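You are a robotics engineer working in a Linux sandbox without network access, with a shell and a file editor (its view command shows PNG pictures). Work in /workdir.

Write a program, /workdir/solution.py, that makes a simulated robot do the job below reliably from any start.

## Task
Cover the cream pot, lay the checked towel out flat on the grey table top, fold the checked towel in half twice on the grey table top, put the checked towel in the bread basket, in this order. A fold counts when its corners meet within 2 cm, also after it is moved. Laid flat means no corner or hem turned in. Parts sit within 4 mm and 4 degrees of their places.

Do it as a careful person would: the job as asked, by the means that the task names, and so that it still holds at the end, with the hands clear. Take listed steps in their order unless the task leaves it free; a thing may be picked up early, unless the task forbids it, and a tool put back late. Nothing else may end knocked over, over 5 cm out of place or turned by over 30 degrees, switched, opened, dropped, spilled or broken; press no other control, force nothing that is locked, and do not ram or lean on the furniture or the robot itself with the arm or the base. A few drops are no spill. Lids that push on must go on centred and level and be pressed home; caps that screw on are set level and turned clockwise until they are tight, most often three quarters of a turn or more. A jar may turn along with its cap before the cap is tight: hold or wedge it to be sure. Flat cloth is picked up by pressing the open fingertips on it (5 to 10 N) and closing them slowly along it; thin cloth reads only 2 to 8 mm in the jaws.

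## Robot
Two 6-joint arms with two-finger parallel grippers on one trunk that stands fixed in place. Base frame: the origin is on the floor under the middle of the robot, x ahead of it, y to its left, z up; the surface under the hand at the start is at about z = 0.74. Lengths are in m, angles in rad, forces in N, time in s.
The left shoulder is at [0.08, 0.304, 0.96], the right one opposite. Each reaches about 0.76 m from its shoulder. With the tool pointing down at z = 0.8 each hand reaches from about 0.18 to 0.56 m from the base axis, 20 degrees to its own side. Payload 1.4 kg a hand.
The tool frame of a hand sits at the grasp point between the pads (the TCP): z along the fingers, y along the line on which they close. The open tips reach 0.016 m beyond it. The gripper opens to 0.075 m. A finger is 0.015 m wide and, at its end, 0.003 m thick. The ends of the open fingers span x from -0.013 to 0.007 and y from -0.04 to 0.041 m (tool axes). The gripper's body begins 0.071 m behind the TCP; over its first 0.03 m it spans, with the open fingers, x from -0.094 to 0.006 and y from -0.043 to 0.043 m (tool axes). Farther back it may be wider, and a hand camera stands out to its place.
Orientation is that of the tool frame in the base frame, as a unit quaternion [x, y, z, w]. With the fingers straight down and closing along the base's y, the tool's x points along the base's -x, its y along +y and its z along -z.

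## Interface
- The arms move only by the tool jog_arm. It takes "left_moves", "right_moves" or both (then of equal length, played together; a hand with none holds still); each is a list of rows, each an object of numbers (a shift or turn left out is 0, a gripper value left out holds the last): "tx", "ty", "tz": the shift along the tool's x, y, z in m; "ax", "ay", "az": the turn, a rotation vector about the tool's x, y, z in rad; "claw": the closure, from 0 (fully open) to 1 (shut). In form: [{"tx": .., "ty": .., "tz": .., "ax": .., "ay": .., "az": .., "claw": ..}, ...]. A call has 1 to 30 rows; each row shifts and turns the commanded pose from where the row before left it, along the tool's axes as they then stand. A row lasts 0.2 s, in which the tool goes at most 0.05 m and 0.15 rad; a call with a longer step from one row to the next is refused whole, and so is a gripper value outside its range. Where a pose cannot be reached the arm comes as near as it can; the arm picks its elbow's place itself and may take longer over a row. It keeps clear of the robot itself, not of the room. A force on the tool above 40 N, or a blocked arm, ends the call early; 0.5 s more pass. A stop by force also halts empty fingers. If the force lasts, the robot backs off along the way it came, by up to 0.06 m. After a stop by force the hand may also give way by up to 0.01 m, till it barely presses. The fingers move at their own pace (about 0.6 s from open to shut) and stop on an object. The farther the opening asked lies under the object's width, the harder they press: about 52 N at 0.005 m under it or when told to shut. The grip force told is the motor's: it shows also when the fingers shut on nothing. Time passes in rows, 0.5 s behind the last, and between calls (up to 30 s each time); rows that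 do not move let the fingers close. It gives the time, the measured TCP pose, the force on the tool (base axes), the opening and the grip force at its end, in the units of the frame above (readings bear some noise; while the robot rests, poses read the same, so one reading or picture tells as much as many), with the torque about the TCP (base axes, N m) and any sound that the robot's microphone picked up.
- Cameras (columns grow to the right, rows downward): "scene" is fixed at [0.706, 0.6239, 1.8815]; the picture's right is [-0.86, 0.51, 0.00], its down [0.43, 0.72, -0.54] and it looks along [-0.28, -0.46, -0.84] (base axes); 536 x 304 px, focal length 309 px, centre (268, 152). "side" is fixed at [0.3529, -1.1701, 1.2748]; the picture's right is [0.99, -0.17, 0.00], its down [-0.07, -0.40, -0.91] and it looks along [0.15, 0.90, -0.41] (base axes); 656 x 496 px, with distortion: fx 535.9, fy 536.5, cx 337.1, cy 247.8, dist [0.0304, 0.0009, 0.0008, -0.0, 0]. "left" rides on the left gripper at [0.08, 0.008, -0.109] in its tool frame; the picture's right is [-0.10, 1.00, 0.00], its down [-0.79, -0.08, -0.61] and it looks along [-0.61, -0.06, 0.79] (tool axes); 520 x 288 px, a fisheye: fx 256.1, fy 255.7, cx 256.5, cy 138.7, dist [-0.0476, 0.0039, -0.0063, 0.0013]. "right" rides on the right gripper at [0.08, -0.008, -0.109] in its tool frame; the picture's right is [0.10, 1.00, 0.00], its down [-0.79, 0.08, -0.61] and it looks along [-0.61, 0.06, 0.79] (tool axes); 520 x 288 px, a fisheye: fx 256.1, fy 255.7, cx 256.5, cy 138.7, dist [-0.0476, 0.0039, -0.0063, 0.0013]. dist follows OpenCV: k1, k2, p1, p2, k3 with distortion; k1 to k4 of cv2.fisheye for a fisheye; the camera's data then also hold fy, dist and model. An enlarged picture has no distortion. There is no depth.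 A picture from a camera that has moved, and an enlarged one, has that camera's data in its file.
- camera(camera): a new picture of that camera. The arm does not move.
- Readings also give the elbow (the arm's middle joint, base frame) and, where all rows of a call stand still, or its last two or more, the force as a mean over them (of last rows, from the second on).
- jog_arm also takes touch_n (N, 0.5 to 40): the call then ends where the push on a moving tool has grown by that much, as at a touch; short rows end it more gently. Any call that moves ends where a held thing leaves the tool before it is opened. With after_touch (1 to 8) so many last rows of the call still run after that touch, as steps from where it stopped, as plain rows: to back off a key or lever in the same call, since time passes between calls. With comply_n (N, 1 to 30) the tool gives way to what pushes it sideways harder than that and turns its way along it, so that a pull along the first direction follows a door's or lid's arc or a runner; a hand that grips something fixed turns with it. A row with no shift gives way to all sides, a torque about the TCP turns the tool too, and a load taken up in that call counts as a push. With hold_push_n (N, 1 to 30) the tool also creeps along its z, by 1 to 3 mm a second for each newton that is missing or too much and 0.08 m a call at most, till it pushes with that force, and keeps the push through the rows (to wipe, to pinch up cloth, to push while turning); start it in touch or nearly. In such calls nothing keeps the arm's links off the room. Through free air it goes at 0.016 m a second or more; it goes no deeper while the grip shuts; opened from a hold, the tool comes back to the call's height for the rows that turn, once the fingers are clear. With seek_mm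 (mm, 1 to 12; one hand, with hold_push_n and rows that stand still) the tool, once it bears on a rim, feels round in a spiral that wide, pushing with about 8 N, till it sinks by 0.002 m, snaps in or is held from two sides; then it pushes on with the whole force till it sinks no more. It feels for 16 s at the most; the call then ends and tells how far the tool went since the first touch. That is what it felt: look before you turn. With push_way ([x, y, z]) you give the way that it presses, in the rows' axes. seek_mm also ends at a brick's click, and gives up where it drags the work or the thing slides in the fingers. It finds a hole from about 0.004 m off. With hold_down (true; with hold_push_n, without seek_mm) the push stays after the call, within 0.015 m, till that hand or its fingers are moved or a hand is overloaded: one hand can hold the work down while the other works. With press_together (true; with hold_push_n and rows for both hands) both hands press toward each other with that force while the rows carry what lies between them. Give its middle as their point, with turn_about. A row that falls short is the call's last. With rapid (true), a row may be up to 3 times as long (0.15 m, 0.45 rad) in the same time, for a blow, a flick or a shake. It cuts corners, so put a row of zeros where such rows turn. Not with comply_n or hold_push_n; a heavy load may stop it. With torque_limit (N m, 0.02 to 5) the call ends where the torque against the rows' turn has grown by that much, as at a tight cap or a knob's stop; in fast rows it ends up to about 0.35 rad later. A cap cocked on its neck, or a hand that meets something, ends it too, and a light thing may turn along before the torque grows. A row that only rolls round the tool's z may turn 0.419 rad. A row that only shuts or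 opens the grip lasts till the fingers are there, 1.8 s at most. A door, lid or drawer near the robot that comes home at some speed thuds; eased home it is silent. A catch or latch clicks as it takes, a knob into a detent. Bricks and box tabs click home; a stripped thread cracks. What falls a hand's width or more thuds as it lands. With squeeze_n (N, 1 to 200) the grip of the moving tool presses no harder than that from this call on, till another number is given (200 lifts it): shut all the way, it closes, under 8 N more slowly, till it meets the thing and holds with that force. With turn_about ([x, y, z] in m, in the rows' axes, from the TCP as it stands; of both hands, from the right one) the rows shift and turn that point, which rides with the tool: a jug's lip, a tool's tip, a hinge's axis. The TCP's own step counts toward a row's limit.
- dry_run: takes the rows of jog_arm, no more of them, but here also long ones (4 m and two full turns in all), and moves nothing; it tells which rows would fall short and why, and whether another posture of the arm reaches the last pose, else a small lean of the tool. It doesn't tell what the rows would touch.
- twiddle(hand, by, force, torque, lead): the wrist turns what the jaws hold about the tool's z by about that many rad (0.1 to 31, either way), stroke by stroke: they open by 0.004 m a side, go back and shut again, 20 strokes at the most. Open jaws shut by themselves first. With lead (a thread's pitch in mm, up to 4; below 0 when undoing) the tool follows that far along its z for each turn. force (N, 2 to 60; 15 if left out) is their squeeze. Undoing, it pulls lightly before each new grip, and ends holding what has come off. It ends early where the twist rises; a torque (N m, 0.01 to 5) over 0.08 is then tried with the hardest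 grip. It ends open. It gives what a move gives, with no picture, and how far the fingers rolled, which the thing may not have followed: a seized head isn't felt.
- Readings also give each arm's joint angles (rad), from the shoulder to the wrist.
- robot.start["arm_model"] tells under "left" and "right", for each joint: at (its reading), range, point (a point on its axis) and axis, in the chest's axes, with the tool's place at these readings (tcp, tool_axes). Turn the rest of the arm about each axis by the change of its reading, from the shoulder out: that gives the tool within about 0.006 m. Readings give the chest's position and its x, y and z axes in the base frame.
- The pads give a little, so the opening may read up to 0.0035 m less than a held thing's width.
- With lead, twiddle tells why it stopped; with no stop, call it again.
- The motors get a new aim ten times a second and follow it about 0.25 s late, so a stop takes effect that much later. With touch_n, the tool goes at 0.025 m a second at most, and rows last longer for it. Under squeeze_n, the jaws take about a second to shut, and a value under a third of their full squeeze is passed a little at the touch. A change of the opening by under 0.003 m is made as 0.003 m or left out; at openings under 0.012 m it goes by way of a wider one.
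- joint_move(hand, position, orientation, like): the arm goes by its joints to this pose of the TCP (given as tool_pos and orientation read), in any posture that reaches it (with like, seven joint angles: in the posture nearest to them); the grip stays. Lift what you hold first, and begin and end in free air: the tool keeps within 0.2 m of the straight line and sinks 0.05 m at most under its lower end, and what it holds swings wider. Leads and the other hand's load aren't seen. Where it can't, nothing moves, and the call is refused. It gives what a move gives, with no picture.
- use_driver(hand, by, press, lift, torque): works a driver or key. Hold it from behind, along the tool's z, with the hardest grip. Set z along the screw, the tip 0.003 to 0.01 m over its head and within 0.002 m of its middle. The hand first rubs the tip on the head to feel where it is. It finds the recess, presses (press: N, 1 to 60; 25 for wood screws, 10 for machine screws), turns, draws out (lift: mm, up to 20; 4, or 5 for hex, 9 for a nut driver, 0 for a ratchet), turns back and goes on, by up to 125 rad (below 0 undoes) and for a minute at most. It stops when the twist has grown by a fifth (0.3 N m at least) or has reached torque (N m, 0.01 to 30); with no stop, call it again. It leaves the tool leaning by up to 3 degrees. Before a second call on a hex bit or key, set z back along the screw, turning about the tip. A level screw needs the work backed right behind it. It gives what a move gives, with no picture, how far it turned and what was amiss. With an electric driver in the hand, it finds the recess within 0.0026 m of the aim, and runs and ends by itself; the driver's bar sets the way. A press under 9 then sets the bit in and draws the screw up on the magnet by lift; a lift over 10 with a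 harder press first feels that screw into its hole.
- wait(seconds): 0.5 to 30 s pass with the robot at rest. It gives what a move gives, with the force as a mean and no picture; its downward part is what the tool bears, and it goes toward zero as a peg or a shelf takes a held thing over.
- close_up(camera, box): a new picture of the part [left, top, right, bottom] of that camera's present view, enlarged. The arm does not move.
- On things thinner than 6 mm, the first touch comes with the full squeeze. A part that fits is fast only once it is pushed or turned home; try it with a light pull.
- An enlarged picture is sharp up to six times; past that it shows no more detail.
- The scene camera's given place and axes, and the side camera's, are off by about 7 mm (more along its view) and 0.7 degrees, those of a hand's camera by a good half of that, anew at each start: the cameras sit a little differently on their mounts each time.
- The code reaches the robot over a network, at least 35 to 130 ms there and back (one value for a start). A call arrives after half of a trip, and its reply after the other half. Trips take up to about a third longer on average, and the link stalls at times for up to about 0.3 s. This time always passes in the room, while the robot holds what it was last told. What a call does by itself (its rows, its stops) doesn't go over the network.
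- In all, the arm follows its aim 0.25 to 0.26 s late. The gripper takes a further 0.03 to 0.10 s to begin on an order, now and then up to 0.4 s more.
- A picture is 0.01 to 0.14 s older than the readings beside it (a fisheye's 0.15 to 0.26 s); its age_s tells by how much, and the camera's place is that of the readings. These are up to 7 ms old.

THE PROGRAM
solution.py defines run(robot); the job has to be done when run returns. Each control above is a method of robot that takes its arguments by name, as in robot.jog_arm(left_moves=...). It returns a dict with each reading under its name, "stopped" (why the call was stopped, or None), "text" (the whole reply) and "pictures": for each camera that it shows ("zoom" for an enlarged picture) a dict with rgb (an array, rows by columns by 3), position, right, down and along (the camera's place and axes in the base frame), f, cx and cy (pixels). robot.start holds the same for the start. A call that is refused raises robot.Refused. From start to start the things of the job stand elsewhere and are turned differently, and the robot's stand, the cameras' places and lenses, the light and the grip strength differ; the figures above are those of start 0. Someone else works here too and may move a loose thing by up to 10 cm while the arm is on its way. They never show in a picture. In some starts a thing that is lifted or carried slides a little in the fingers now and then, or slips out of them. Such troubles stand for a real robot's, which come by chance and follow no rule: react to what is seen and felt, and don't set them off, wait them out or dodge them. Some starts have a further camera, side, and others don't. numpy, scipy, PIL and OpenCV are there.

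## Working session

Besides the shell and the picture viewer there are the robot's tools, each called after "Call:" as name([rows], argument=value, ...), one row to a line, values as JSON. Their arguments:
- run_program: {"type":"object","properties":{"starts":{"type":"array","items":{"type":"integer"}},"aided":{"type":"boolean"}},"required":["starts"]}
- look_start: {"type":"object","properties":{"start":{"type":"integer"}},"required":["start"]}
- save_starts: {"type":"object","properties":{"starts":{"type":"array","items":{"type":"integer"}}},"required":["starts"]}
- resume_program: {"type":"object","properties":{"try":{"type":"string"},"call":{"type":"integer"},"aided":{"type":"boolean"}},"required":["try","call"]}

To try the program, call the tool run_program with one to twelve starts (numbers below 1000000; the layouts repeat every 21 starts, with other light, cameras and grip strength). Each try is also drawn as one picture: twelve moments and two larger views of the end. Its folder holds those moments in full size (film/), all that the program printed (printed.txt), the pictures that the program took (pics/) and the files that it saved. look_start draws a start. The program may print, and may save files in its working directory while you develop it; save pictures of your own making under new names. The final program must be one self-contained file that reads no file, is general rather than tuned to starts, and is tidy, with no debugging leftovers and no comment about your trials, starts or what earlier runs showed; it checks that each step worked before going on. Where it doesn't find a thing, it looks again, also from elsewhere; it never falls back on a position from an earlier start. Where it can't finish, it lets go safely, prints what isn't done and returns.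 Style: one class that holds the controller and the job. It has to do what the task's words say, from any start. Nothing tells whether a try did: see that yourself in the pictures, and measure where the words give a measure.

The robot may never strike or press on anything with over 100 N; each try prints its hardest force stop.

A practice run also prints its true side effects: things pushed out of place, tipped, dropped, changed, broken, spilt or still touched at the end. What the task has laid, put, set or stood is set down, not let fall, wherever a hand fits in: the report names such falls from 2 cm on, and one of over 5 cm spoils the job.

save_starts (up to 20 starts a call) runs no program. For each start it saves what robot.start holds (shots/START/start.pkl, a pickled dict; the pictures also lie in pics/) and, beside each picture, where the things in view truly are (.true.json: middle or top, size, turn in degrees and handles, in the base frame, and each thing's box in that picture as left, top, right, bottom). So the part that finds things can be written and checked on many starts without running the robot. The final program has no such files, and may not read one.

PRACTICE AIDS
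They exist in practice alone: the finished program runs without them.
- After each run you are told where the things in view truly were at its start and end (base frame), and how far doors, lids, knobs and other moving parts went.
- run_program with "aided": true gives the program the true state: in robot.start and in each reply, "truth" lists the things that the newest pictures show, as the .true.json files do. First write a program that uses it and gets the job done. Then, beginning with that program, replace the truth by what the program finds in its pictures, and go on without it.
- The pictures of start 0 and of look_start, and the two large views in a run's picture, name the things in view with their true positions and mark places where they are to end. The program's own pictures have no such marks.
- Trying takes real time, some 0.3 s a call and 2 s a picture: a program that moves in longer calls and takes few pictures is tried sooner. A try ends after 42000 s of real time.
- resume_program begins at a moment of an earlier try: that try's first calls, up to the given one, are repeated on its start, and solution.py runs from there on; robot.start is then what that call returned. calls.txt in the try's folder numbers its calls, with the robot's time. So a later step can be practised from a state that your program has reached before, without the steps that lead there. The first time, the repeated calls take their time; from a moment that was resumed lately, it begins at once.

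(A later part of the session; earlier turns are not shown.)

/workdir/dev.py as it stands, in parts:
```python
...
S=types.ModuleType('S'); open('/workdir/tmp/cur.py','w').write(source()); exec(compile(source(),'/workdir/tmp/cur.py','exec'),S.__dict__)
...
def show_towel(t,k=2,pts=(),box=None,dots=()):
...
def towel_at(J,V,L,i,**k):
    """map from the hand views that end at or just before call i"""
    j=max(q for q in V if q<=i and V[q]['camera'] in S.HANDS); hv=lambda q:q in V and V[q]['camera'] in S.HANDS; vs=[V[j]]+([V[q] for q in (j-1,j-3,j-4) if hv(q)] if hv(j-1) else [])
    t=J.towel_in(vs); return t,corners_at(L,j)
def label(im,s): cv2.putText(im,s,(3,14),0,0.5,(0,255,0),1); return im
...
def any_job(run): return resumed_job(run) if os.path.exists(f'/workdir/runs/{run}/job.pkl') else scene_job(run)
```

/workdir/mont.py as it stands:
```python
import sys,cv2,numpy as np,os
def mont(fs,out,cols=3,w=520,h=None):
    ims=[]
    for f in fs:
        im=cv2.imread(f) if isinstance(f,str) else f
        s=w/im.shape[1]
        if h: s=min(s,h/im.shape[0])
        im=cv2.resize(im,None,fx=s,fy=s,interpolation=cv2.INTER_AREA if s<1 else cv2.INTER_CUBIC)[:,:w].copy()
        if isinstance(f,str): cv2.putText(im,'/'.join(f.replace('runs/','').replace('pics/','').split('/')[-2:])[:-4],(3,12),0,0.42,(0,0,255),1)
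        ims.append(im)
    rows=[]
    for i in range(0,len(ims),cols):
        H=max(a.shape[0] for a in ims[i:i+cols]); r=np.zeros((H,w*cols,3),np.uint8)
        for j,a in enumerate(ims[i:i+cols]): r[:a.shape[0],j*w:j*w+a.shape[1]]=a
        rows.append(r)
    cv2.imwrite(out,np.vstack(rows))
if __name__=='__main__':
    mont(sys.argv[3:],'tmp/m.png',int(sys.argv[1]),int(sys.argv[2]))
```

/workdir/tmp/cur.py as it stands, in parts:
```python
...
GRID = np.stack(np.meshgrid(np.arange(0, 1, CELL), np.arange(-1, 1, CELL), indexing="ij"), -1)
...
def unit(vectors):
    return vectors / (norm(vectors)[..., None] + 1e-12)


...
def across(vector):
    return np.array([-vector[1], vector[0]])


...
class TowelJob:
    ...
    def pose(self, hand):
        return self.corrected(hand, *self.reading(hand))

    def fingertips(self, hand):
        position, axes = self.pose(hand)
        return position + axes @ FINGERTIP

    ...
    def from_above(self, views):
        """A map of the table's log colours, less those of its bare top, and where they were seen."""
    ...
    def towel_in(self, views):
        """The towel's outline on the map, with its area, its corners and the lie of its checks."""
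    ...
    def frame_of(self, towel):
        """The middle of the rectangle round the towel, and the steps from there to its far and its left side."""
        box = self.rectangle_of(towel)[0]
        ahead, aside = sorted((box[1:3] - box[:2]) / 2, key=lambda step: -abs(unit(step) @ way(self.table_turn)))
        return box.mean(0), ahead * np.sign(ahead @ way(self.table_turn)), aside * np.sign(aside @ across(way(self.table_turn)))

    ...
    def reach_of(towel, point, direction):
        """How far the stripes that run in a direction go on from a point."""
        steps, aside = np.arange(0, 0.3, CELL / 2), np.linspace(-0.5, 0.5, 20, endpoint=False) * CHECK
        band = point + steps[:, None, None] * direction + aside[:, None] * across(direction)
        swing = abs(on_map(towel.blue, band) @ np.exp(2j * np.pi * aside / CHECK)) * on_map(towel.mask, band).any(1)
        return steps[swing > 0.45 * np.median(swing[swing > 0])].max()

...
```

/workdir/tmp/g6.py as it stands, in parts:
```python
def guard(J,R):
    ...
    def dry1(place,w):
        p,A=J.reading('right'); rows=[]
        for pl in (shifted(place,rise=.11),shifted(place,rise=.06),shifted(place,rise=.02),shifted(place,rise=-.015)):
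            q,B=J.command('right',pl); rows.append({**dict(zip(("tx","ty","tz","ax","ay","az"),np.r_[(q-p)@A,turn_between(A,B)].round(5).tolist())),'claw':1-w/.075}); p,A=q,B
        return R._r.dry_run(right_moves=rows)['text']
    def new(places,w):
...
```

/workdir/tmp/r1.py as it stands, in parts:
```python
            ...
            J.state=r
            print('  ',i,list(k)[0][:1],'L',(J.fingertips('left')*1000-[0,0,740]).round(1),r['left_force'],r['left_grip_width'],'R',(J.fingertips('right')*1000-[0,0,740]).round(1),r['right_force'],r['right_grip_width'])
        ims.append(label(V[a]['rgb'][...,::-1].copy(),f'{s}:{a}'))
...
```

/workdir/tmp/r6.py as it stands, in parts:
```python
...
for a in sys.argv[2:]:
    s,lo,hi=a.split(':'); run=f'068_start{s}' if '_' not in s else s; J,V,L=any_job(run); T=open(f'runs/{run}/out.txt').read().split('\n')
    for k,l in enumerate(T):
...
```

View /workdir/tmp/m.png

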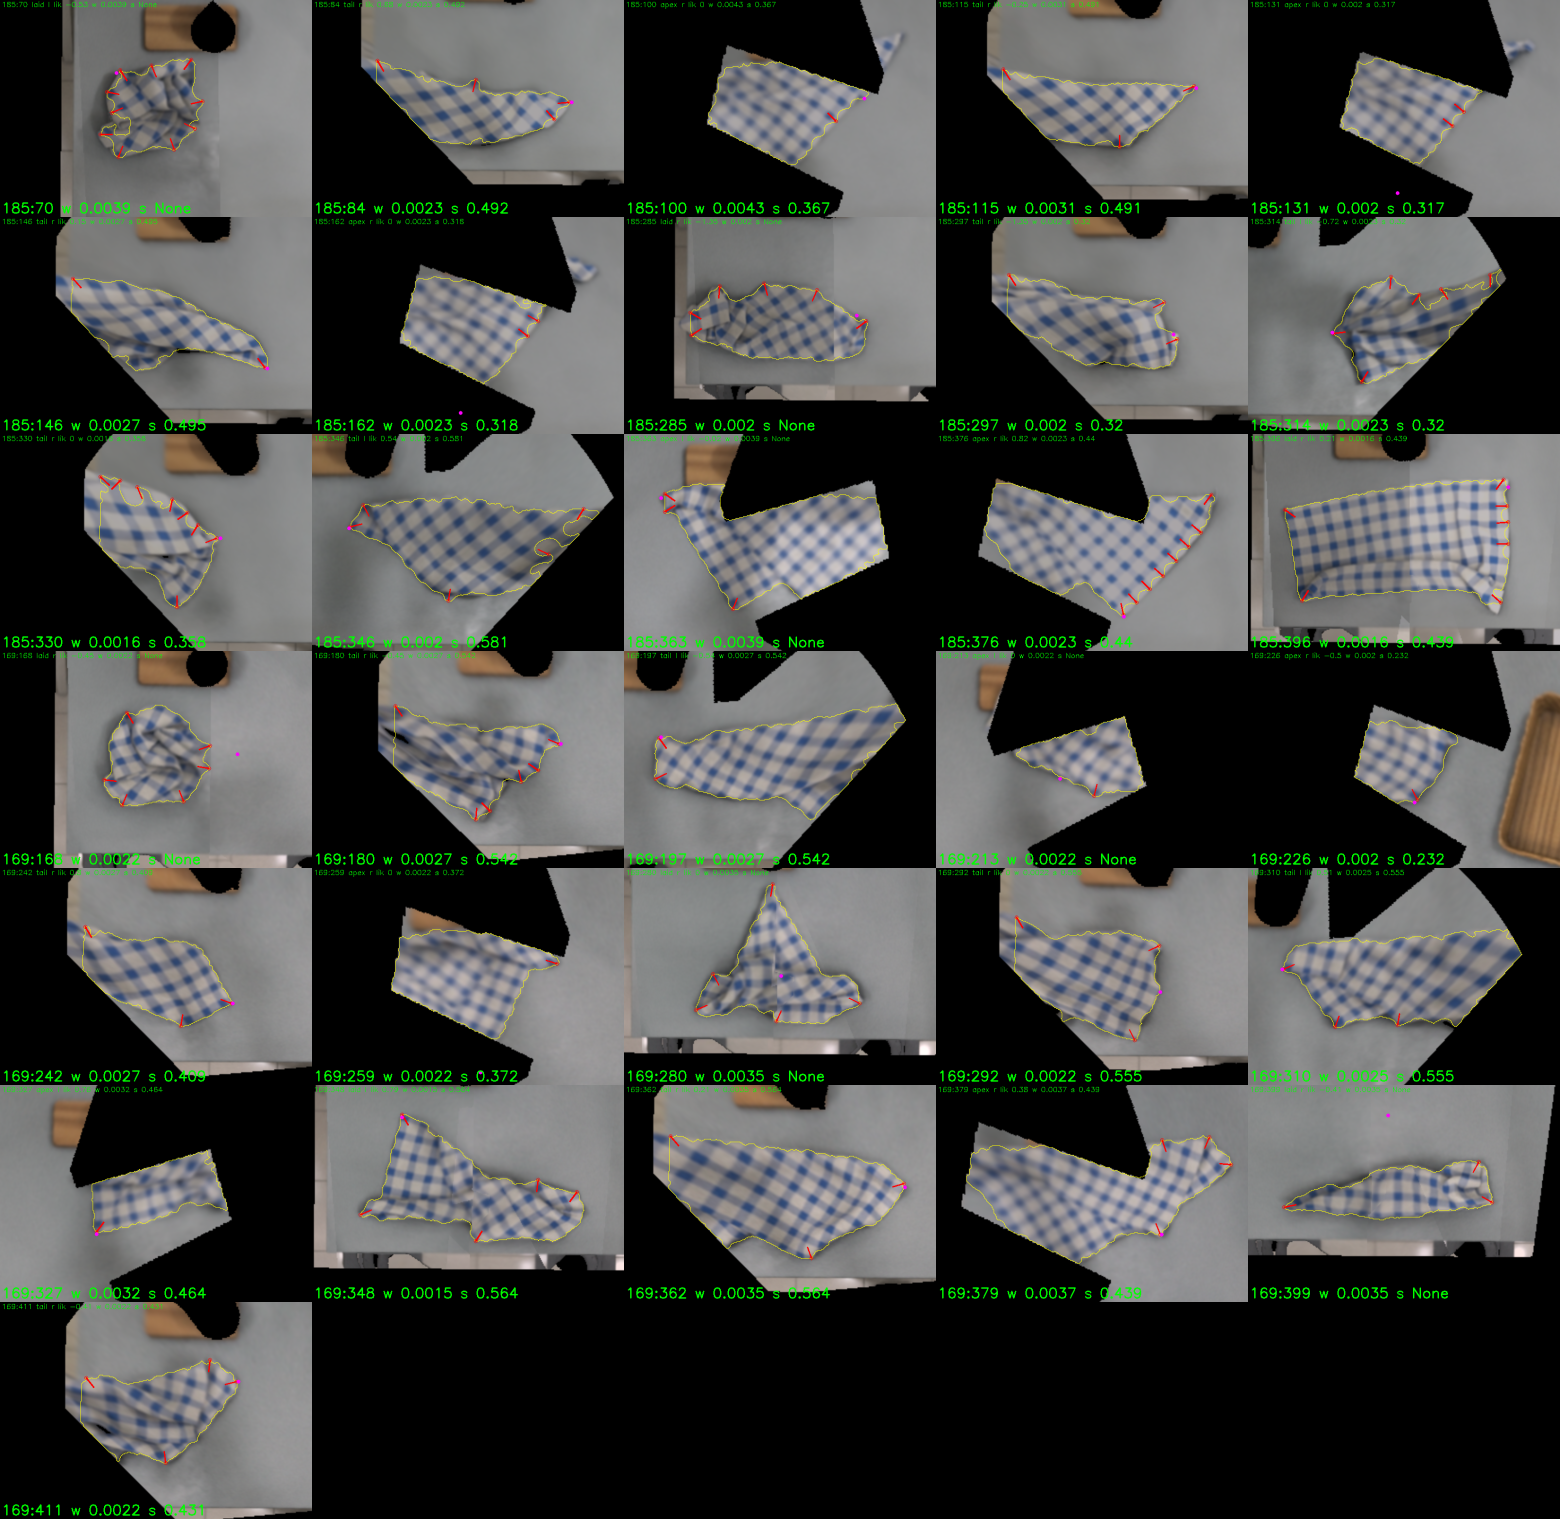

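```bash
cd /workdir && cat > tmp/r7.py <<'E'
import re,glob
rows=[]
for f in sorted(glob.glob('runs/06[178]_*/out.txt')):
    T=open(f).read().split('\n'); ev=[]
    for l in T:
        m=re.match(r'\[(\d+) (\d+)s \S+\] (.*)',l)
        if not m: continue
        x=m[3]
        if x.startswith('stretched'): ev.append(('s',float(x.split()[1]),m[1]))
        elif x.startswith('shot apex') or x.startswith('apex'): ev.append(('a',))
        elif x.startswith('shot tail') or x.startswith('tail'): ev.append(('t',))
        elif x.startswith('corner'): ev.append(('c',x.split()[1][0],float(x.split()[-1]) if re.match(r'-?[\d.]+$',x.split()[-1]) else x[-30:]))
        elif x.startswith('pinched'): ev.append(('p',float(re.search(r': ([\d.]+)',x)[1])))
        elif x.startswith('flat?'): ev.append(('f',float(x.split()[1])))
        elif x.startswith('TROUBLE'): ev.append(('!',))
        elif x.startswith('FLAT'): ev.append(('F',))
        elif x.startswith('LAY'): ev.append(('L',))
    s=''
    for e in ev:
        s+={'s':lambda:' [%.2f]'%e[1],'a':lambda:' A','t':lambda:' T','c':lambda:' %s%s'%(e[1],('%.1f'%e[2]) if isinstance(e[2],float) else '?'),'p':lambda:'/%d'%round(e[1]*1e4),'f':lambda:' =%.2f\n    '%e[1],'!':lambda:' !','F':lambda:' FLAT','L':lambda:' L'}[e[0]]()
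    print(f.split('/')[1]); print('\n'.join(x for x in s.split('\n') if ' T' in x or ' A' in x))
E
python3 tmp/r7.py | cut -c1-330
```

```text
061_start126
    /74 T r0.6/25 T l-0.5/23 [0.56] A l-0.5/64 [0.44] L =0.25
     l0.1/29 T r0.3/38 [0.41] A r-0.1/42 [0.42] L =0.30
    /32 T r-1.2/26 T l0.9/46 [0.55] A l-1.0 ! =0.51
    /34 T r0.3/35 T l-0.1/25 [0.43] A l0.5/22 [0.56] A ! =0.31
061_start128
    /94 T r0.6/22 T l0.7/32 [0.47] A ! =0.33
    /38 T r0.3/36 T l0.6/22 [0.58] A l0.8/22 [0.43] L =0.40
     l0.2/32 T r-0.8/22 [0.58] A r0.9/22 [0.43] L =0.78
061_start130
    /60 T r0.8/17 T l0.3/46 [0.47] A l0.0/22 [0.40] L =0.38
     l0.4/29 T r0.2/36 [0.58] A r0.8/19 [0.44] L =0.34
     r0.6/24 T l-0.3/46 [0.50] A l0.0/77 [0.42] L =0.71
061_start131
    /38 T r0.7/24 T l0.3/32 [0.55] A l0.3/21 [0.43] L =0.72
    /38 T l-0.8 ! =0.12
    /80 T ! =0.11
    /84 T ! =0.12
    /80 T ! =0.12
    /88 T ! =0.13
061_start133
    /65 T r0.0/8 r0.0/0 r-0.4/38 T l0.2/0 l0.5/19 [0.57] A l0.0/30 [0.55] T l-0.7/14 [0.51] A l0.0/27 [0.39] L =0.37
     r0.6/103 T l0.5/19 [0.58] A l0.9/24 [0.44] L =0.76
061_start136

061_start138
    /34 T r0.1/28 T l0.7/25 [0.58] A l0.3/28 [0.40] L =0.39
     l0.6/28 T r-0.7/25 [0.51] A r0.0/19 [0.33] T r0.2/22 [0.58] A r-0.9/28 [0.39] L =0.71
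061_start141
    /36 T r0.6/25 T l0.8/25 [0.58] A l0.6/22 [0.41] L =0.71
    /58 T l0.0/47 T r0.1/36 [0.29] A ! =0.28
    /36 T r0.4/61 T l0.2/43 [0.41] A l-0.0/25 [0.44] L =0.30
061_start142
    /59 T r0.8/24 T l-0.2/26 [0.50] A l0.8/22 [0.44] L =0.72
    /35 T l0.0/35 T ! =0.13
    /62 T r0.0/24 T l-0.6/33 [0.43] A l0.6/33 [0.42] L =0.26
061_start143
    /64 T r0.0/26 T l0.6/17 [0.58] A l0.9/23 [0.43] L =0.41
     l0.8/20 T r-0.8/101 [0.55] A r0.0/23 [0.45] T r0.8/41 [0.54] A r0.0/0 r0.6/29 [0.58] A l0.8/23 [0.43] L =0.68
061_start145
    /80 T r0.8/26 T l-1.4/48 [0.52] A l-0.2/26 [0.45] T l-0.5/35 [0.56] A l-1.1/30 [0.45] T l-0.2/45 [0.55] A l-0.5/43 ! =0.30
    /50 T r-0.2/34 T l0.3/70 [0.51] A l-1.0/21 [0.45] T l0.4/43 [0.52] A l-0.3/21 [0.44] L =0.52
061_start146
    /41 T r0.6/32 T l0.1/27 [0.55] A l0.0/22 [0.42] L =0.81
    /62 T l0.0/43 T ! =0.15
    /78 T r0.0/25 T l0.5/27 [0.36] A ! =0.60
067_start147
    /47 T r0.6/25 T l0.7/22 [0.57] A l0.5 l0.0/25 [0.41] L =0.61
067_start148
    /52 T r0.6/26 T l-0.6/37 [0.47] A l0.6/26 [0.45] A r-0.5/20 [0.57] T r-0.5/21 [0.58] A r0.6/24 [0.42] L =0.67
    /54 T r-1.1/35 T l0.8/40 [0.45] A l-0.6/31 [0.49] T l0.6/33 [0.51] A l0.8/27 [0.49] A r0.8/35 [0.58] A l0.8/21 [0.42] L =0.30
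     l0.7/24 T r0.6/33 [0.49] A r0.0/26 [0.38] L =0.57
     r0.8/16 T l0.3/21 [0.58] A l0.3/29 [0.45] T l-0.2/18 [0.59] A l0.2/27 [0.45] T l0.0/26 [0.56] A l0.0/43 [0.54] T l0.4/39 [0.57] A l-0.7/23 [0.46] T l0.2/36 [0.57] A l-0.5/35 [0.48] ! =0.27
067_start150
    /32 T l0.2/19 T ! =0.29
     l0.7/15 T r0.0/23 [0.46] !
067_start153
    /37 T r-0.1/23 T l0.8/30 [0.59] A l0.6/23 [0.43] L =0.39
    /37 T r0.0/23 T l-0.7/37 [0.58] A l0.8/21 [0.42] L =0.39
     l0.4/25 T r0.6/44 [0.51] A r0.9/23 [0.42] L =0.49
    /28 T r0.5/7 r0.5/21 T l-0.5/30 [0.55] A l-0.1/28 [0.40] L =0.78
067_start155
    /63 T r0.0/40 T ! =0.16
    /67 T l0.0/20 T r0.6/27 [0.58] A r0.6/18 [0.42] L =0.73
    /47 T l0.0/18 ! =0.21
    /55 T r0.6/20 T l-0.2/25 [0.50] A l0.8/25 [0.43] L =0.71
067_start156
    /65 T r-0.7/39 T l-0.7/26 [0.47] A l0.7/21 [0.44] L =0.38
     l0.8/26 T r0.6/31 [0.54] A r-1.2/42 [0.42] L =0.32
     l0.5/18 T r-0.6/16 [0.49] A r0.8/26 [0.59] A l0.8/29 [0.44] L =0.78
067_start157
    /63 T r0.5/30 T l0.6/26 [0.58] A l0.8/22 [0.43] L =0.74
    /33 T l0.8/67 T r-0.7/37 [0.55] A ! =0.35
    /52 T r-1.1/22 T l0.3/22 [0.55] A ! =0.45
    /41 T r-0.1/33 T l0.3/44 [0.46] A l-0.2/41 [0.41] L =0.51
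067_start158
    /62 T r0.7/24 T l0.8/22 [0.58] A l0.6/20 [0.42] L =0.72
    /36 T r-0.7/48 T l-0.3/20 [0.32] A ! =0.29
    /32 T r0.5/32 T l0.8/28 [0.56] A l0.7/22 [0.44] L =0.48
067_start160
    /44 T r0.5/26 T l0.6/29 [0.58] A l0.8/22 [0.42] L =0.75
     l0.8/44 T r0.0/13 [0.23] ! =0.18
    /70 T r0.5/37 T l0.5/24 [0.58] A l0.8/22 [0.42] L =0.80
067_start161
    /42 T r0.8/34 T l0.6/27 [0.55] A l0.6/23 [0.58] A r0.9/8 r0.8/19 [0.44] L =0.35
     l0.5/27 T r0.1/30 [0.58] A r0.3/27 [0.42] L =0.72
     l0.7/23 T r0.7/42 [0.54] A r0.0/8 r0.0/34 [0.44] L =0.30
    /23 T r-0.1/19 T l0.0/8 l0.0/0 l0.0/0 ! =0.05
    /19 T r0.3/38 T l0.5/23 [0.55] A l0.5/27 [0.39] L =0.58
     l0.5/30 T r-0.8/27 [0.57] A r0.0/15 [0.43] L ! =0.38
    /38 T r0.0/34 T l0.7/27 [0.57] A l0.9/34 [0.44] L =0.41
067_start165
    /50 T r0.6/23 T l-0.6/69 [0.52] A l0.7/23 [0.43] L =0.67
067_start166
    /46 T r0.7/27 T l0.7/27 [0.58] A l0.7/23 [0.43] L =0.73
    /68 T l0.0/42 T ! =0.17
    /65 T r-1.1/68 T ! =0.04
    /76 T l-0.6/42 T ! =0.13
    /87 T r0.8/27 T l0.8/30 [0.58] A l0.7/15 [0.42] L =0.41
068_start168
    /36 T r0.7/26 T l-0.6/32 [0.51] A l0.0/27 [0.38] L =0.59
    /24 T r0.5/32 T l0.4/29 [0.58] A l0.2/19 A r0.6/17 [0.43] L =0.60
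     r0.2/37 l0.5/27 [0.35] T l0.7/31 [0.45] A l-0.4/41 [0.38] L =0.24
    /24 T r0.0/34 T l0.6/22 [0.54] A l0.0/27 ! =0.35
    /24 T r0.1/31 T l0.8/34 [0.58] A l0.9/22 [0.43] L =0.80
068_start169
    /22 T r-0.5/27 T l-0.5/27 [0.54] A l0.0/22 A r-0.5/20 [0.23] T r0.8/27 [0.41] A r0.0/22 [0.37] L =0.30
    /35 T r0.0/22 T l0.5/25 [0.56] A l0.8/32 [0.46] L =0.39
     l0.8/15 T r0.2/35 [0.56] A r0.4/37 [0.44] L =0.22
    /35 T r-0.4/22 T l-0.9/45 [0.43] A l0.0/40 [0.36] T l-1.2/25 [0.43] A l0.0/22 [0.33] T l0.3/32 [0.44] A l0.0/22 [0.38] L =0.47
     l0.6/73 T r0.3/40 [0.37] A r0.0/25 [0.36] T r0.3/40 [0.36] T l-0.9/25 [0.48] A l0.8/32 [0.36] T r0.5/25 [0.58] A r0.1/25 [0.41] L =0.77
068_start170
    /31 T r0.3/20 T l0.7/23 [0.58] A l0.7/20 [0.43] L =0.78
068_start172
    /50 T r0.6/25 T l-0.8/65 [0.49] A l-0.7/43 [0.45] L =0.60
    /45 T r0.1/37 T l0.7/25 [0.37] T r0.6/29 [0.58] A r-0.4/22 A l0.0/21 [0.47] T l0.5/27 [0.58] A l0.3/36 A r0.8/27 [0.44] L =0.73
     l0.5/19 T r0.7/34 [0.58] A r-0.3/22 [0.42] L =0.73
068_start174
    /29 T r0.5/25 T l-0.4/25 [0.56] A l0.3/30 A r0.0/28 [0.33] T r-0.0/37 [0.51] A r0.8/22 [0.38] L =0.73
068_start176
    /43 T r-1.0/53 T ! =0.29
    /25 T l0.0/50 T r-0.1/74 ! =0.17
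    /0/59 T r0.5/25 T l-0.2/28 [0.55] A l0.0/25 [0.40] L =0.77
068_start180
    /39 T r-0.0/21 T l-0.7/24 [0.56] A l0.1/21 [0.43] L =0.75
    /24 T r0.3/24 T l-0.1/84 [0.51] A l-0.4/21 [0.45] L =0.28
    /39 T r0.0/21 T l-0.7/48 [0.42] A l0.0/24 [0.42] L =0.39
     l0.7/27 T r-1.3/21 [0.55] A r0.8/27 [0.42] L =0.80
068_start182
    /31 T r0.0/12 ! =0.18
    /23 T r0.8/23 T l-0.1/43 [0.55] A l0.7/27 [0.42] L =0.43
    /23 T r-0.6/20 T l0.5/23 [0.57] A l-0.8/16 A r0.4/35 [0.43] L =0.78
068_start183
    /61 T r-0.6/34 T l0.8/31 [0.50] A l0.7/22 [0.43] L =0.57
     l0.5/41 T r0.0 ! =0.16
    /29 T r0.8/29 T l0.5/23 [0.55] A l-0.8/22 A r0.8/22 [0.43] L =0.65
    /23 T r-1.0/77 T l-0.9/38 [0.43] A l0.1/31 [0.44] L =0.28
068_start185
     l-0.5/39 T r0.7/23 [0.49] A r0.0/43 [0.37] T r-0.2/31 [0.49] A r0.0/20 [0.32] T r0.1/27 [0.49] A r0.0/23 [0.32] T r0.5/23 [0.49] A r0.0/20 [0.31] T r0.4/23 [0.48] A r0.0/23 [0.32] T r0.2/27 [0.49] A r0.0/23 [0.31] ! =0.29
    /20 T r-1.4/20 T l-0.7/23 [0.32] T r0.0/16 [0.36] T l0.5/20 [0.58] A l-0.0/39 A r0.8/23 [0.44] L =0.65
068_start186
    /19 T r-0.3/22 T l0.8/24 [0.55] A l0.0/19 [0.41] L =0.59
    /37 T l-1.1/32 T r-0.1/16 [0.46] A ! =0.95
     r0.8/29 T l-0.6/29 [0.54] A l-0.4/25 A r0.8/19 [0.38] L =0.67
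068_start188
    /29 T r0.7/29 T l-0.4/41 [0.54] A l0.6/29 A r0.8/21 [0.43] L =0.73
```

```bash
cd /workdir && export OMP_NUM_THREADS=1 && cat > tmp/r8.py <<'E'
import sys,re; sys.path.insert(0,'.')
from dev import *
ims=[]
for s in (183,186,170,180,185,188):
    run=f'068_start{s}'; J,V,L=any_job(run); T=open(f'runs/{run}/out.txt').read()
    b=int(re.search(r'\[(\d+) \S+ \S+\] scooped',T)[1]); a=max(int(x) for x in re.findall(r'\[(\d+) \S+ \S+\] FOLDED',T) if int(x)<b)
    t,_=towel_at(J,V,L,a); middle,ahead,aside=J.frame_of(t); inw=S.unit(aside); crease=middle-inw*J.reach_of(t,middle,-inw)
    print(s,'crease',crease,'inward',inw,'base err',J.base_error['right'],'floors',re.findall(r'hem \[.*(\{.*\})',T)[0])
    P=[]
    for i in range(b-6,b+2):
        n,k,r=L[i]
        if n!='jog_arm': continue
        J.state=r; f=J.fingertips('right'); pos,ax=J.pose('right'); P.append(f)
        lower=f+min(((sg*ax[:,1]*r['right_grip_width']/2) for sg in (1,-1)),key=lambda v:v[2])
        print('  ',i,len(k.get('right_moves',[])),'in %.1f side %.1f z %.1f lower z %.1f'%(1000*(f[:2]-crease)@inw,1000*(f[:2]-crease)@S.across(inw),1000*(f[2]-.74),1000*(lower[2]-.74)),'z axis',ax[:,2].round(2),'y',ax[:,1].round(2),r['right_force'],r['right_grip_width'],(r['stopped'] or '')[:40])
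    ims.append(label(show_towel(t,dots=P[-4:-1],pts=[crease]),str(s)))
    j=min([q for q in V if q>b]); 
    try: t2,_=towel_at(J,V,L,int(re.findall(r'\[(\d+) \S+ \S+\] (?:FOLDED|laid)',T[T.index('scooped'):])[0])); ims.append(label(show_towel(t2),str(s)))
    except Exception as e: print(e)
mont(ims,'tmp/m.png',4,390)
E
python3 tmp/r8.py
```

```text
183 crease [0.2955 0.0887] inward [0.326  0.9454] base err [ 0.004  -0.0029  0.0061] floors {'left': np.float64(0.004388570707739903), 'right': np.float64(0.003959742335030048)}
   305 8 in -454.5 side -166.5 z 260.6 lower z 260.5 z axis [ 0.03 -0.01 -1.  ] y [0.35 0.94 0.  ] [-1.1, 0.3, -0.3] 0.0751 
   307 15 in -5.4 side 1.9 z 40.5 lower z 24.5 z axis [ 0.13  0.84 -0.52] y [0.42 0.43 0.8 ] [-2.0, -1.5, 2.7] 0.04 
   308 2 in -1.9 side 2.2 z 37.8 lower z 21.8 z axis [ 0.12  0.85 -0.52] y [0.42 0.43 0.8 ] [0.0, -0.6, 1.3] 0.04 
   309 3 in 7.7 side -1.7 z 33.7 lower z 17.2 z axis [ 0.14  0.87 -0.47] y [0.38 0.39 0.84] [-5.0, -4.8, 11.6] 0.0394 
   310 11 in 60.1 side -6.3 z 34.5 lower z 17.6 z axis [ 0.15  0.88 -0.45] y [0.37 0.38 0.85] [-3.6, -5.0, 8.1] 0.0396 
   311 1 in 55.3 side -0.5 z 21.0 lower z 21.0 z axis [ 0.13  0.86 -0.49] y [0.4  0.41 0.82] [-1.6, -3.3, 3.8] 0.0 
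   312 0 in 55.3 side -0.5 z 21.0 lower z 21.0 z axis [ 0.13  0.86 -0.49] y [0.4  0.41 0.82] [-1.3, -2.5, 4.7] 0.0 
186 crease [0.3097 0.0896] inward [0.4008 0.9162] base err [0.0043 0.0033 0.0039] floors {'left': np.float64(0.0030325403948676666), 'right': np.float64(0.002411460125701037)}
   308 8 in -537.6 side -262.9 z 256.2 lower z 256.2 z axis [ 0.08 -0.06 -1.  ] y [0.6 0.8 0. ] [1.5, -1.1, 0.3] 0.075 
   310 16 in -2.6 side 9.3 z 41.0 lower z 25.8 z axis [ 0.2   0.8  -0.57] y [0.5  0.42 0.76] [-2.3, -0.9, 1.6] 0.04 
   311 2 in -1.2 side 10.6 z 37.1 lower z 22.1 z axis [ 0.19  0.8  -0.56] y [0.52 0.41 0.75] [-0.4, -1.1, 1.9] 0.04 
   312 3 in 8.1 side 7.9 z 31.7 lower z 16.0 z axis [ 0.21  0.83 -0.52] y [0.48 0.37 0.79] [-4.2, -5.2, 10.6] 0.0396 
   313 11 in 60.6 side 3.4 z 32.8 lower z 16.8 z axis [ 0.21  0.84 -0.5 ] y [0.47 0.36 0.8 ] [-3.5, -4.8, 7.3] 0.0398 
   314 1 in 58.0 side 7.8 z 23.5 lower z 22.8 z axis [ 0.2   0.83 -0.51] y [0.49 0.37 0.79] [-0.8, -0.7, 2.0] 0.0018 
   315 5 in 4.2 side 7.3 z 52.5 lower z 51.9 z axis [ 0.21  0.63 -0.75] y [0.4  0.64 0.66] [2.8, 2.7, -1.8] 0.0018 
170 crease [0.4329 0.0797] inward [0.3482 0.9374] base err [-0.0044 -0.0018  0.0114] floors {'left': np.float64(-0.0025746013413243674), 'right': np.float64(0.0030518325040381766)}
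   290 8 in -528.8 side -197.9 z 257.3 lower z 256.9 z axis [ 0.2  -0.08 -0.98] y [0.43 0.9  0.01] [1.5, -1.3, 1.6] 0.0745 
   292 16 in -6.5 side 6.2 z 40.1 lower z 22.5 z axis [ 0.31  0.83 -0.46] y [0.15 0.43 0.89] [-2.4, -1.2, 1.5] 0.0398 
   293 2 in -2.2 side 2.7 z 37.9 lower z 20.2 z axis [ 0.31  0.84 -0.45] y [0.16 0.42 0.89] [-1.3, -1.1, 2.3] 0.0398 
   294 3 in -0.4 side 1.8 z 21.5 lower z 3.7 z axis [ 0.31  0.85 -0.43] y [0.14 0.41 0.9 ] [-2.6, -1.9, 2.6] 0.0394 
   295 11 in 48.3 side -8.0 z 21.2 lower z 3.2 z axis [ 0.32  0.84 -0.43] y [0.13 0.4  0.9 ] [-2.1, -2.9, 2.7] 0.0398 
   296 1 in 49.6 side -3.8 z 20.0 lower z 18.6 z axis [ 0.31  0.84 -0.43] y [0.14 0.41 0.9 ] [-0.4, -1.4, 1.7] 0.0031 
   297 4 in -0.8 side 6.5 z 53.6 lower z 52.5 z axis [ 0.23  0.67 -0.7 ] y [0.25 0.66 0.71] [2.0, 0.5, -2.8] 0.0031 
180 crease [0.3355 0.0877] inward [0.3457 0.9383] base err [-0.0017 -0.0076  0.0051] floors {'left': np.float64(0.0015379885227366774), 'right': np.float64(0.002249919953847046)}
   620 8 in -479.0 side -203.8 z 258.2 lower z 258.1 z axis [ 0.09 -0.04 -0.99] y [0.39 0.92 0.  ] [1.0, 0.4, 0.1] 0.075 
   622 15 in -3.2 side 6.4 z 40.9 lower z 23.2 z axis [ 0.31  0.83 -0.46] y [0.16 0.43 0.89] [-0.3, -1.3, 1.2] 0.0399 
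   623 2 in -1.5 side 5.5 z 37.0 lower z 19.2 z axis [ 0.31  0.83 -0.46] y [0.16 0.43 0.89] [-0.6, -1.3, 1.2] 0.0399 
   624 3 in -0.2 side 5.2 z 22.4 lower z 4.3 z axis [ 0.31  0.85 -0.43] y [0.14 0.4  0.9 ] [-3.4, -3.4, 5.7] 0.0399 
   625 11 in 52.3 side -5.3 z 22.5 lower z 4.4 z axis [ 0.33  0.84 -0.42] y [0.15 0.4  0.91] [-1.3, -3.7, 3.8] 0.0399 
   626 1 in 49.8 side -0.5 z 13.5 lower z 12.2 z axis [ 0.32  0.84 -0.44] y [0.15 0.41 0.9 ] [-1.0, -1.6, 1.2] 0.003 
   627 4 in 2.5 side 6.4 z 60.2 lower z 59.1 z axis [ 0.24  0.67 -0.7 ] y [0.25 0.65 0.71] [-0.1, 1.2, -1.4] 0.0033 
185 crease [0.3836 0.0728] inward [0.2873 0.9578] base err [-0.0018  0.0011  0.0103] floors {'left': np.float64(-0.00225715098779955), 'right': np.float64(0.003986032636111747)}
   493 8 in -604.5 side -202.2 z 259.4 lower z 259.2 z axis [ 0.21 -0.15 -0.97] y [0.6  0.8  0.01] [-4.1, 2.8, -2.9] 0.0749 
   495 17 in -3.2 side 1.7 z 39.7 lower z 21.8 z axis [ 0.26  0.85 -0.46] y [0.13 0.44 0.89] [-1.8, -1.7, 2.2] 0.0402 
   496 2 in -2.2 side 2.0 z 38.6 lower z 20.7 z axis [ 0.26  0.85 -0.45] y [0.13 0.43 0.89] [-0.3, -1.0, 1.0] 0.0402 
   497 3 in -0.3 side 1.6 z 24.0 lower z 6.0 z axis [ 0.26  0.87 -0.43] y [0.11 0.41 0.9 ] [-2.8, -3.9, 5.4] 0.0398 
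   498 11 in 50.9 side -7.8 z 23.8 lower z 5.7 z axis [ 0.28  0.87 -0.42] y [0.1  0.4  0.91] [-0.5, -3.7, 4.5] 0.0398 
   499 1 in 54.1 side 1.1 z 21.8 lower z 20.4 z axis [ 0.26  0.87 -0.43] y [0.1  0.41 0.9 ] [-1.7, -1.7, 1.5] 0.0031 
   500 4 in 2.3 side 9.7 z 55.8 lower z 54.7 z axis [ 0.19  0.68 -0.71] y [0.21 0.67 0.71] [1.5, 0.6, -1.4] 0.0031 
188 crease [0.3798 0.0777] inward [0.4251 0.9051] base err [-0.0054  0.0051  0.0048] floors {'left': np.float64(0.000428678318720066), 'right': np.float64(0.0013700732920531866)}
   421 8 in -468.3 side -225.9 z 257.3 lower z 257.0 z axis [ 0.13 -0.05 -0.99] y [0.39 0.92 0.01] [0.3, -1.1, 0.7] 0.0746 
   423 15 in -2.8 side 4.8 z 40.7 lower z 23.0 z axis [ 0.38  0.81 -0.45] y [0.19 0.41 0.89] [-1.2, -0.5, 2.3] 0.0396 
   424 2 in -2.7 side 4.1 z 37.6 lower z 19.9 z axis [ 0.38  0.81 -0.46] y [0.19 0.41 0.89] [-0.2, -1.1, 2.4] 0.0396 
   425 3 in -1.0 side 3.4 z 21.6 lower z 3.7 z axis [ 0.38  0.82 -0.43] y [0.18 0.39 0.9 ] [-2.0, -3.2, 5.1] 0.0395 
   426 11 in 51.1 side -4.8 z 21.5 lower z 3.6 z axis [ 0.4   0.81 -0.43] y [0.18 0.39 0.9 ] [-1.7, -3.7, 3.0] 0.0396 
   427 1 in 50.4 side -2.0 z 18.7 lower z 17.3 z axis [ 0.39  0.81 -0.44] y [0.19 0.4  0.9 ] [-0.4, -1.3, 1.0] 0.0031 
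   428 4 in 0.7 side 2.7 z 58.9 lower z 57.8 z axis [ 0.29  0.65 -0.7 ] y [0.3  0.63 0.71] [0.7, 0.7, -1.2] 0.0031 
```

View /workdir/tmp/m.png

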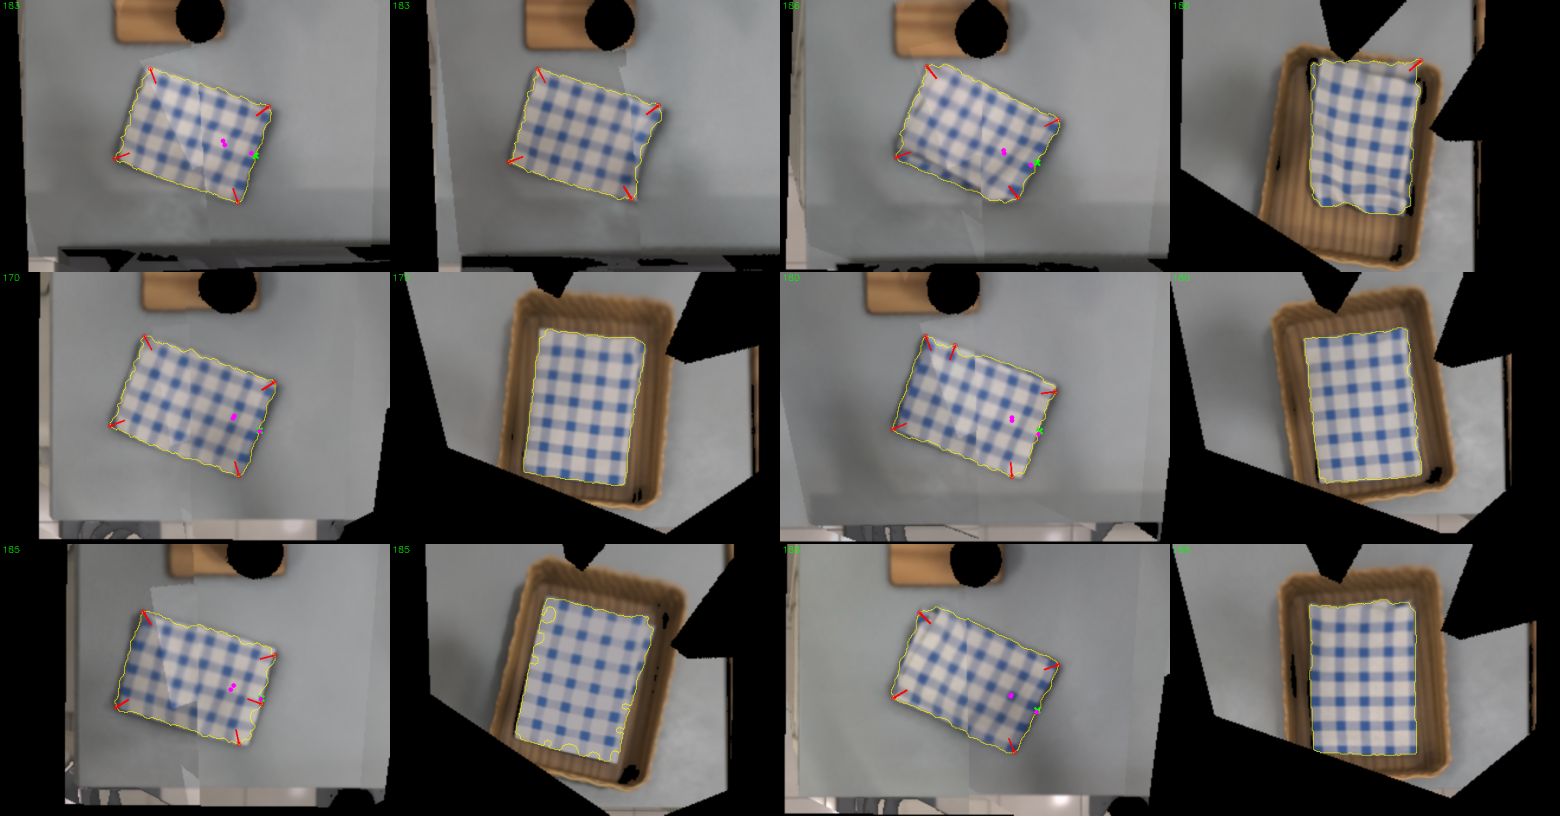

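```bash
cd /workdir && show(){ echo "== $1"; awk -v a=$2 -v b=$3 '{n=substr($1,2)+0} n>=a&&n<=b' runs/068_start$1/out.txt | cut -c1-260; }; show 170 136 148; show 180 137 156; show 168 345 364; show 183 327 344; show 183 718 760; show 186 375 394; show 176 69 155; show 182 76 105; cat runs/068_start170/printed.txt | cut -c1-300
```

```text
== 170
[136 211s 1360r] laid
[136 211s 1360r] flat? 0.775 [-0.003  0.106  0.038  0.072] [0.021 0.036 0.007 0.036] [-0.012 -0.042 -0.266 -0.268]
[136 211s 1360r] ROUND 0.77 [(np.float64(1.03), np.True_, np.True_, np.True_)] [np.float64(-0.66), np.float64(-0.45), np.float64(0.82), np.float64(0.68)]
[138 216s 1372r] corner left [0.608 0.368] 0.84
[144 229s 1444r] pinched {'left': 0.0031}
[147 234s 1495r] TROUBLE the towel is not in view
== 180
[137 209s 1404r] laid
[137 209s 1404r] flat? 0.748 [-0.011  0.106  0.01   0.084] [0.009 0.028 0.011 0.017] [-0.025 -0.05  -0.274 -0.271]
[137 209s 1404r] ROUND 0.75 [(np.float64(1.02), np.True_, np.True_, np.False_), (np.float64(0.46), np.False_, np.False_, np.True_)] [np.float64(-0.09), np.float64(0.34), np.float64(0.84), np.float64(0.73)]
[139 215s 1417r] corner right [ 0.472 -0.002] 0.87
[145 223s 1465r] pinched {'right': 0.0012}
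[148 229s 1515r] corner left [0.498 0.474] 0.7
[153 237s 1623r] pinched {'left': 0.0021}
[155 241s 1689r] TROUBLE the towel has slipped from the jaws
== 168
[346 628s 5499r] pinched {'left': 0.0022}
[348 636s 5587r] stretched 0.544
[349 640s 5617r] hanging
[351 643s 5662r] setting left
[355 648s 5718r] shot apex
[355 648s 5718r] overlap 0.54 -0.06
[357 650s 5752r] corner left [0.314 0.28 ] 0
[362 663s 5965r] pinched {'left': 0.0027}
[363 665s 5996r] !! right hand out of reach, approached as far as the arm can: row 6 (row 6: joint 4 at its end (1 is at the shoulder); short by 0.025 m and 0.035 rad)
[363 665s 5996r] TROUBLE a move fell short (out of reach)
== 183
[327 525s 4101r] laid
[327 525s 4101r] flat? 0.236 [0.258 0.169 0.253 0.167] [0.012 0.011 0.007 0.008] [-0.023 -0.088 -0.242 -0.176]
[327 525s 4101r] ROUND 0.24 [] [np.float64(0.56), np.float64(0.74), np.float64(0.05), np.float64(0.77)]
[330 534s 4121r] corner left [0.448 0.306] 0.47
[335 541s 4182r] pinched {'left': 0.0041}
[340 556s 4329r] shot tail
[342 560s 4366r] corner right [0.29  0.242] 0
[343 562s 4383r] !! right hand out of reach, approached as far as the arm can: row 3 (row 3: the arm would meet the other arm; short by 0.026 m and 0.017 rad)
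[343 562s 4383r] TROUBLE a move fell short (out of reach)
== 183
[718 1220s 8540r] laid
[718 1220s 8540r] flat? 0.979 [-0.     0.018  0.023  0.002] [0.015 0.03  0.007 0.005] [ 0.006 -0.003 -0.314 -0.323]
[718 1220s 8540r] ROUND 0.98 [(np.float64(1.01), np.True_, np.True_, np.True_)] [np.float64(0.46), np.float64(0.69), np.float64(0.75)]
[720 1226s 8552r] corner right [ 0.482 -0.11 ] 0.81
[725 1233s 8580r] pinched {'right': 0.0022}
[728 1238s 8613r] corner left [0.478 0.35 ] 0.52
[734 1246s 8667r] pinched {'left': 0.0}
[736 1248s 8678r] corner left [0.478 0.352] 0.6
[741 1255s 8731r] pinched {'left': 0.0}
[743 1257s 8748r] corner left [0.478 0.352] 0.79
[748 1263s 8801r] pinched {'left': 0.0}
[748 1263s 8801r] TROUBLE the jaws do not catch the corner
[758 1276s 8850r] laid
[758 1276s 8850r] flat? 0.954 [ 0.022  0.012  0.017 -0.006] [0.005 0.029 0.003 0.016] [ 0.007  0.004 -0.314 -0.328]
[758 1276s 8850r] ROUND 0.95 [(np.float64(0.71), np.True_, np.False_, np.True_)] [np.float64(0.35), np.float64(0.62), np.float64(-0.01)]
[760 1282s 8861r] corner right [ 0.486 -0.1  ] -0.03
== 186
[376 658s 4813r] shot tail
[378 662s 4843r] corner right [ 0.378 -0.018] -0.06
[384 671s 4913r] pinched {'right': 0.0016}
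[386 679s 4984r] !! stopped: stopped in row 10 (right hand): the force on the tool changed by as much as was asked; the commanded pose now lies on the row's line, as far along as 
[386 679s 4984r] stretched 0.46
[387 682s 5007r] hanging
[389 686s 5038r] setting right
[393 691s 5093r] shot apex
[393 691s 5094r] TROUBLE the towel lies out of reach
== 176
[69 90s 312r] laid
[69 90s 312r] flat? 0.216 [0.35  0.134 0.309 0.148] [0.026 0.022 0.079 0.044] [-0.055 -0.047 -0.244 -0.229]
[69 90s 312r] ROUND 0.22 [] [np.float64(-0.01), np.float64(-0.03), np.float64(-0.92), np.float64(-0.43), np.float64(-1.21)]
[77 108s 439r] pinched {'left': 0.0043}
[81 118s 556r] shot tail
[83 120s 584r] setting left
[88 129s 620r] corner right [ 0.318 -0.064] -0.98
[93 140s 690r] pinched {'right': 0.0053}
[98 154s 827r] shot tail
[100 159s 893r] TROUBLE the corner is not where it was
[106 176s 1071r] setting right
[115 186s 1107r] laid
[115 186s 1107r] flat? 0.286 [0.166 0.197 0.135 0.205] [0.012 0.039 0.042 0.033] [-0.071 -0.084 -0.216 -0.195]
[115 186s 1107r] ROUND 0.29 [] [np.float64(0.02), np.float64(-0.72), np.float64(-0.87), np.float64(-0.99), np.float64(-0.8)]
[123 205s 1224r] pinched {'right': 0.0025}
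[127 215s 1318r] shot tail
[129 217s 1337r] setting right
[134 225s 1369r] corner left [ 0.376 -0.066] 0
[140 238s 1518r] pinched {'left': 0.005}
[145 249s 1678r] shot tail
[147 252s 1717r] corner right [0.326 0.036] -0.15
[152 260s 1813r] pinched {'right': 0.0074}
[154 268s 1925r] !! stopped: stopped in row 8 (right hand): the held thing left the tool; the commanded pose is now the measured one
[154 268s 1925r] TROUBLE the towel has slipped from the jaws
== 182
[76 92s 335r] laid
[76 92s 335r] flat? 0.296 [0.292 0.159 0.287 0.113] [0.068 0.033 0.024 0.026] [-0.037 -0.065 -0.233 -0.251]
[76 92s 335r] ROUND 0.3 [] [np.float64(-1.07), np.float64(-0.4), np.float64(-0.85), np.float64(-0.53)]
[84 108s 417r] pinched {'left': 0.0031}
[88 120s 572r] shot tail
[90 122s 600r] setting left
[95 131s 630r] corner right [0.444 0.11 ] 0
[101 139s 663r] pinched {'right': 0.0012}
[104 150s 720r] TROUBLE the towel has slipped from the jaws
```

```bash
cd /workdir && export OMP_NUM_THREADS=1 && cat > tmp/r9.py <<'E'
import sys,re; sys.path.insert(0,'.')
from dev import *
ims=[]
for a in sys.argv[1:]:
    s,ii=a.split(':'); J,V,L=any_job(f'068_start{s}')
    for i in map(int,ii.split(',')):
        j=max(q for q in V if q<=i); ims.append(label(V[j]['rgb'][...,::-1].copy(),f'{s}:{j}'))
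        try: t=J.towel_in([V[j]]); ims.append(label(show_towel(t),f'{s}:{j}'))
        except RuntimeError: 
            c,seen=J.from_above([V[j]]); t=types.SimpleNamespace(colours=c,seen=seen,points=S.GRID[seen],mask=seen&False,corners=[]); ims.append(label(show_towel(t),f'{s}:{j} none'))
mont(ims,'tmp/m.png',4,390)
E
python3 tmp/r9.py 170:147 183:728,340 176:98,100 186:393
```

```text
(no output)
```

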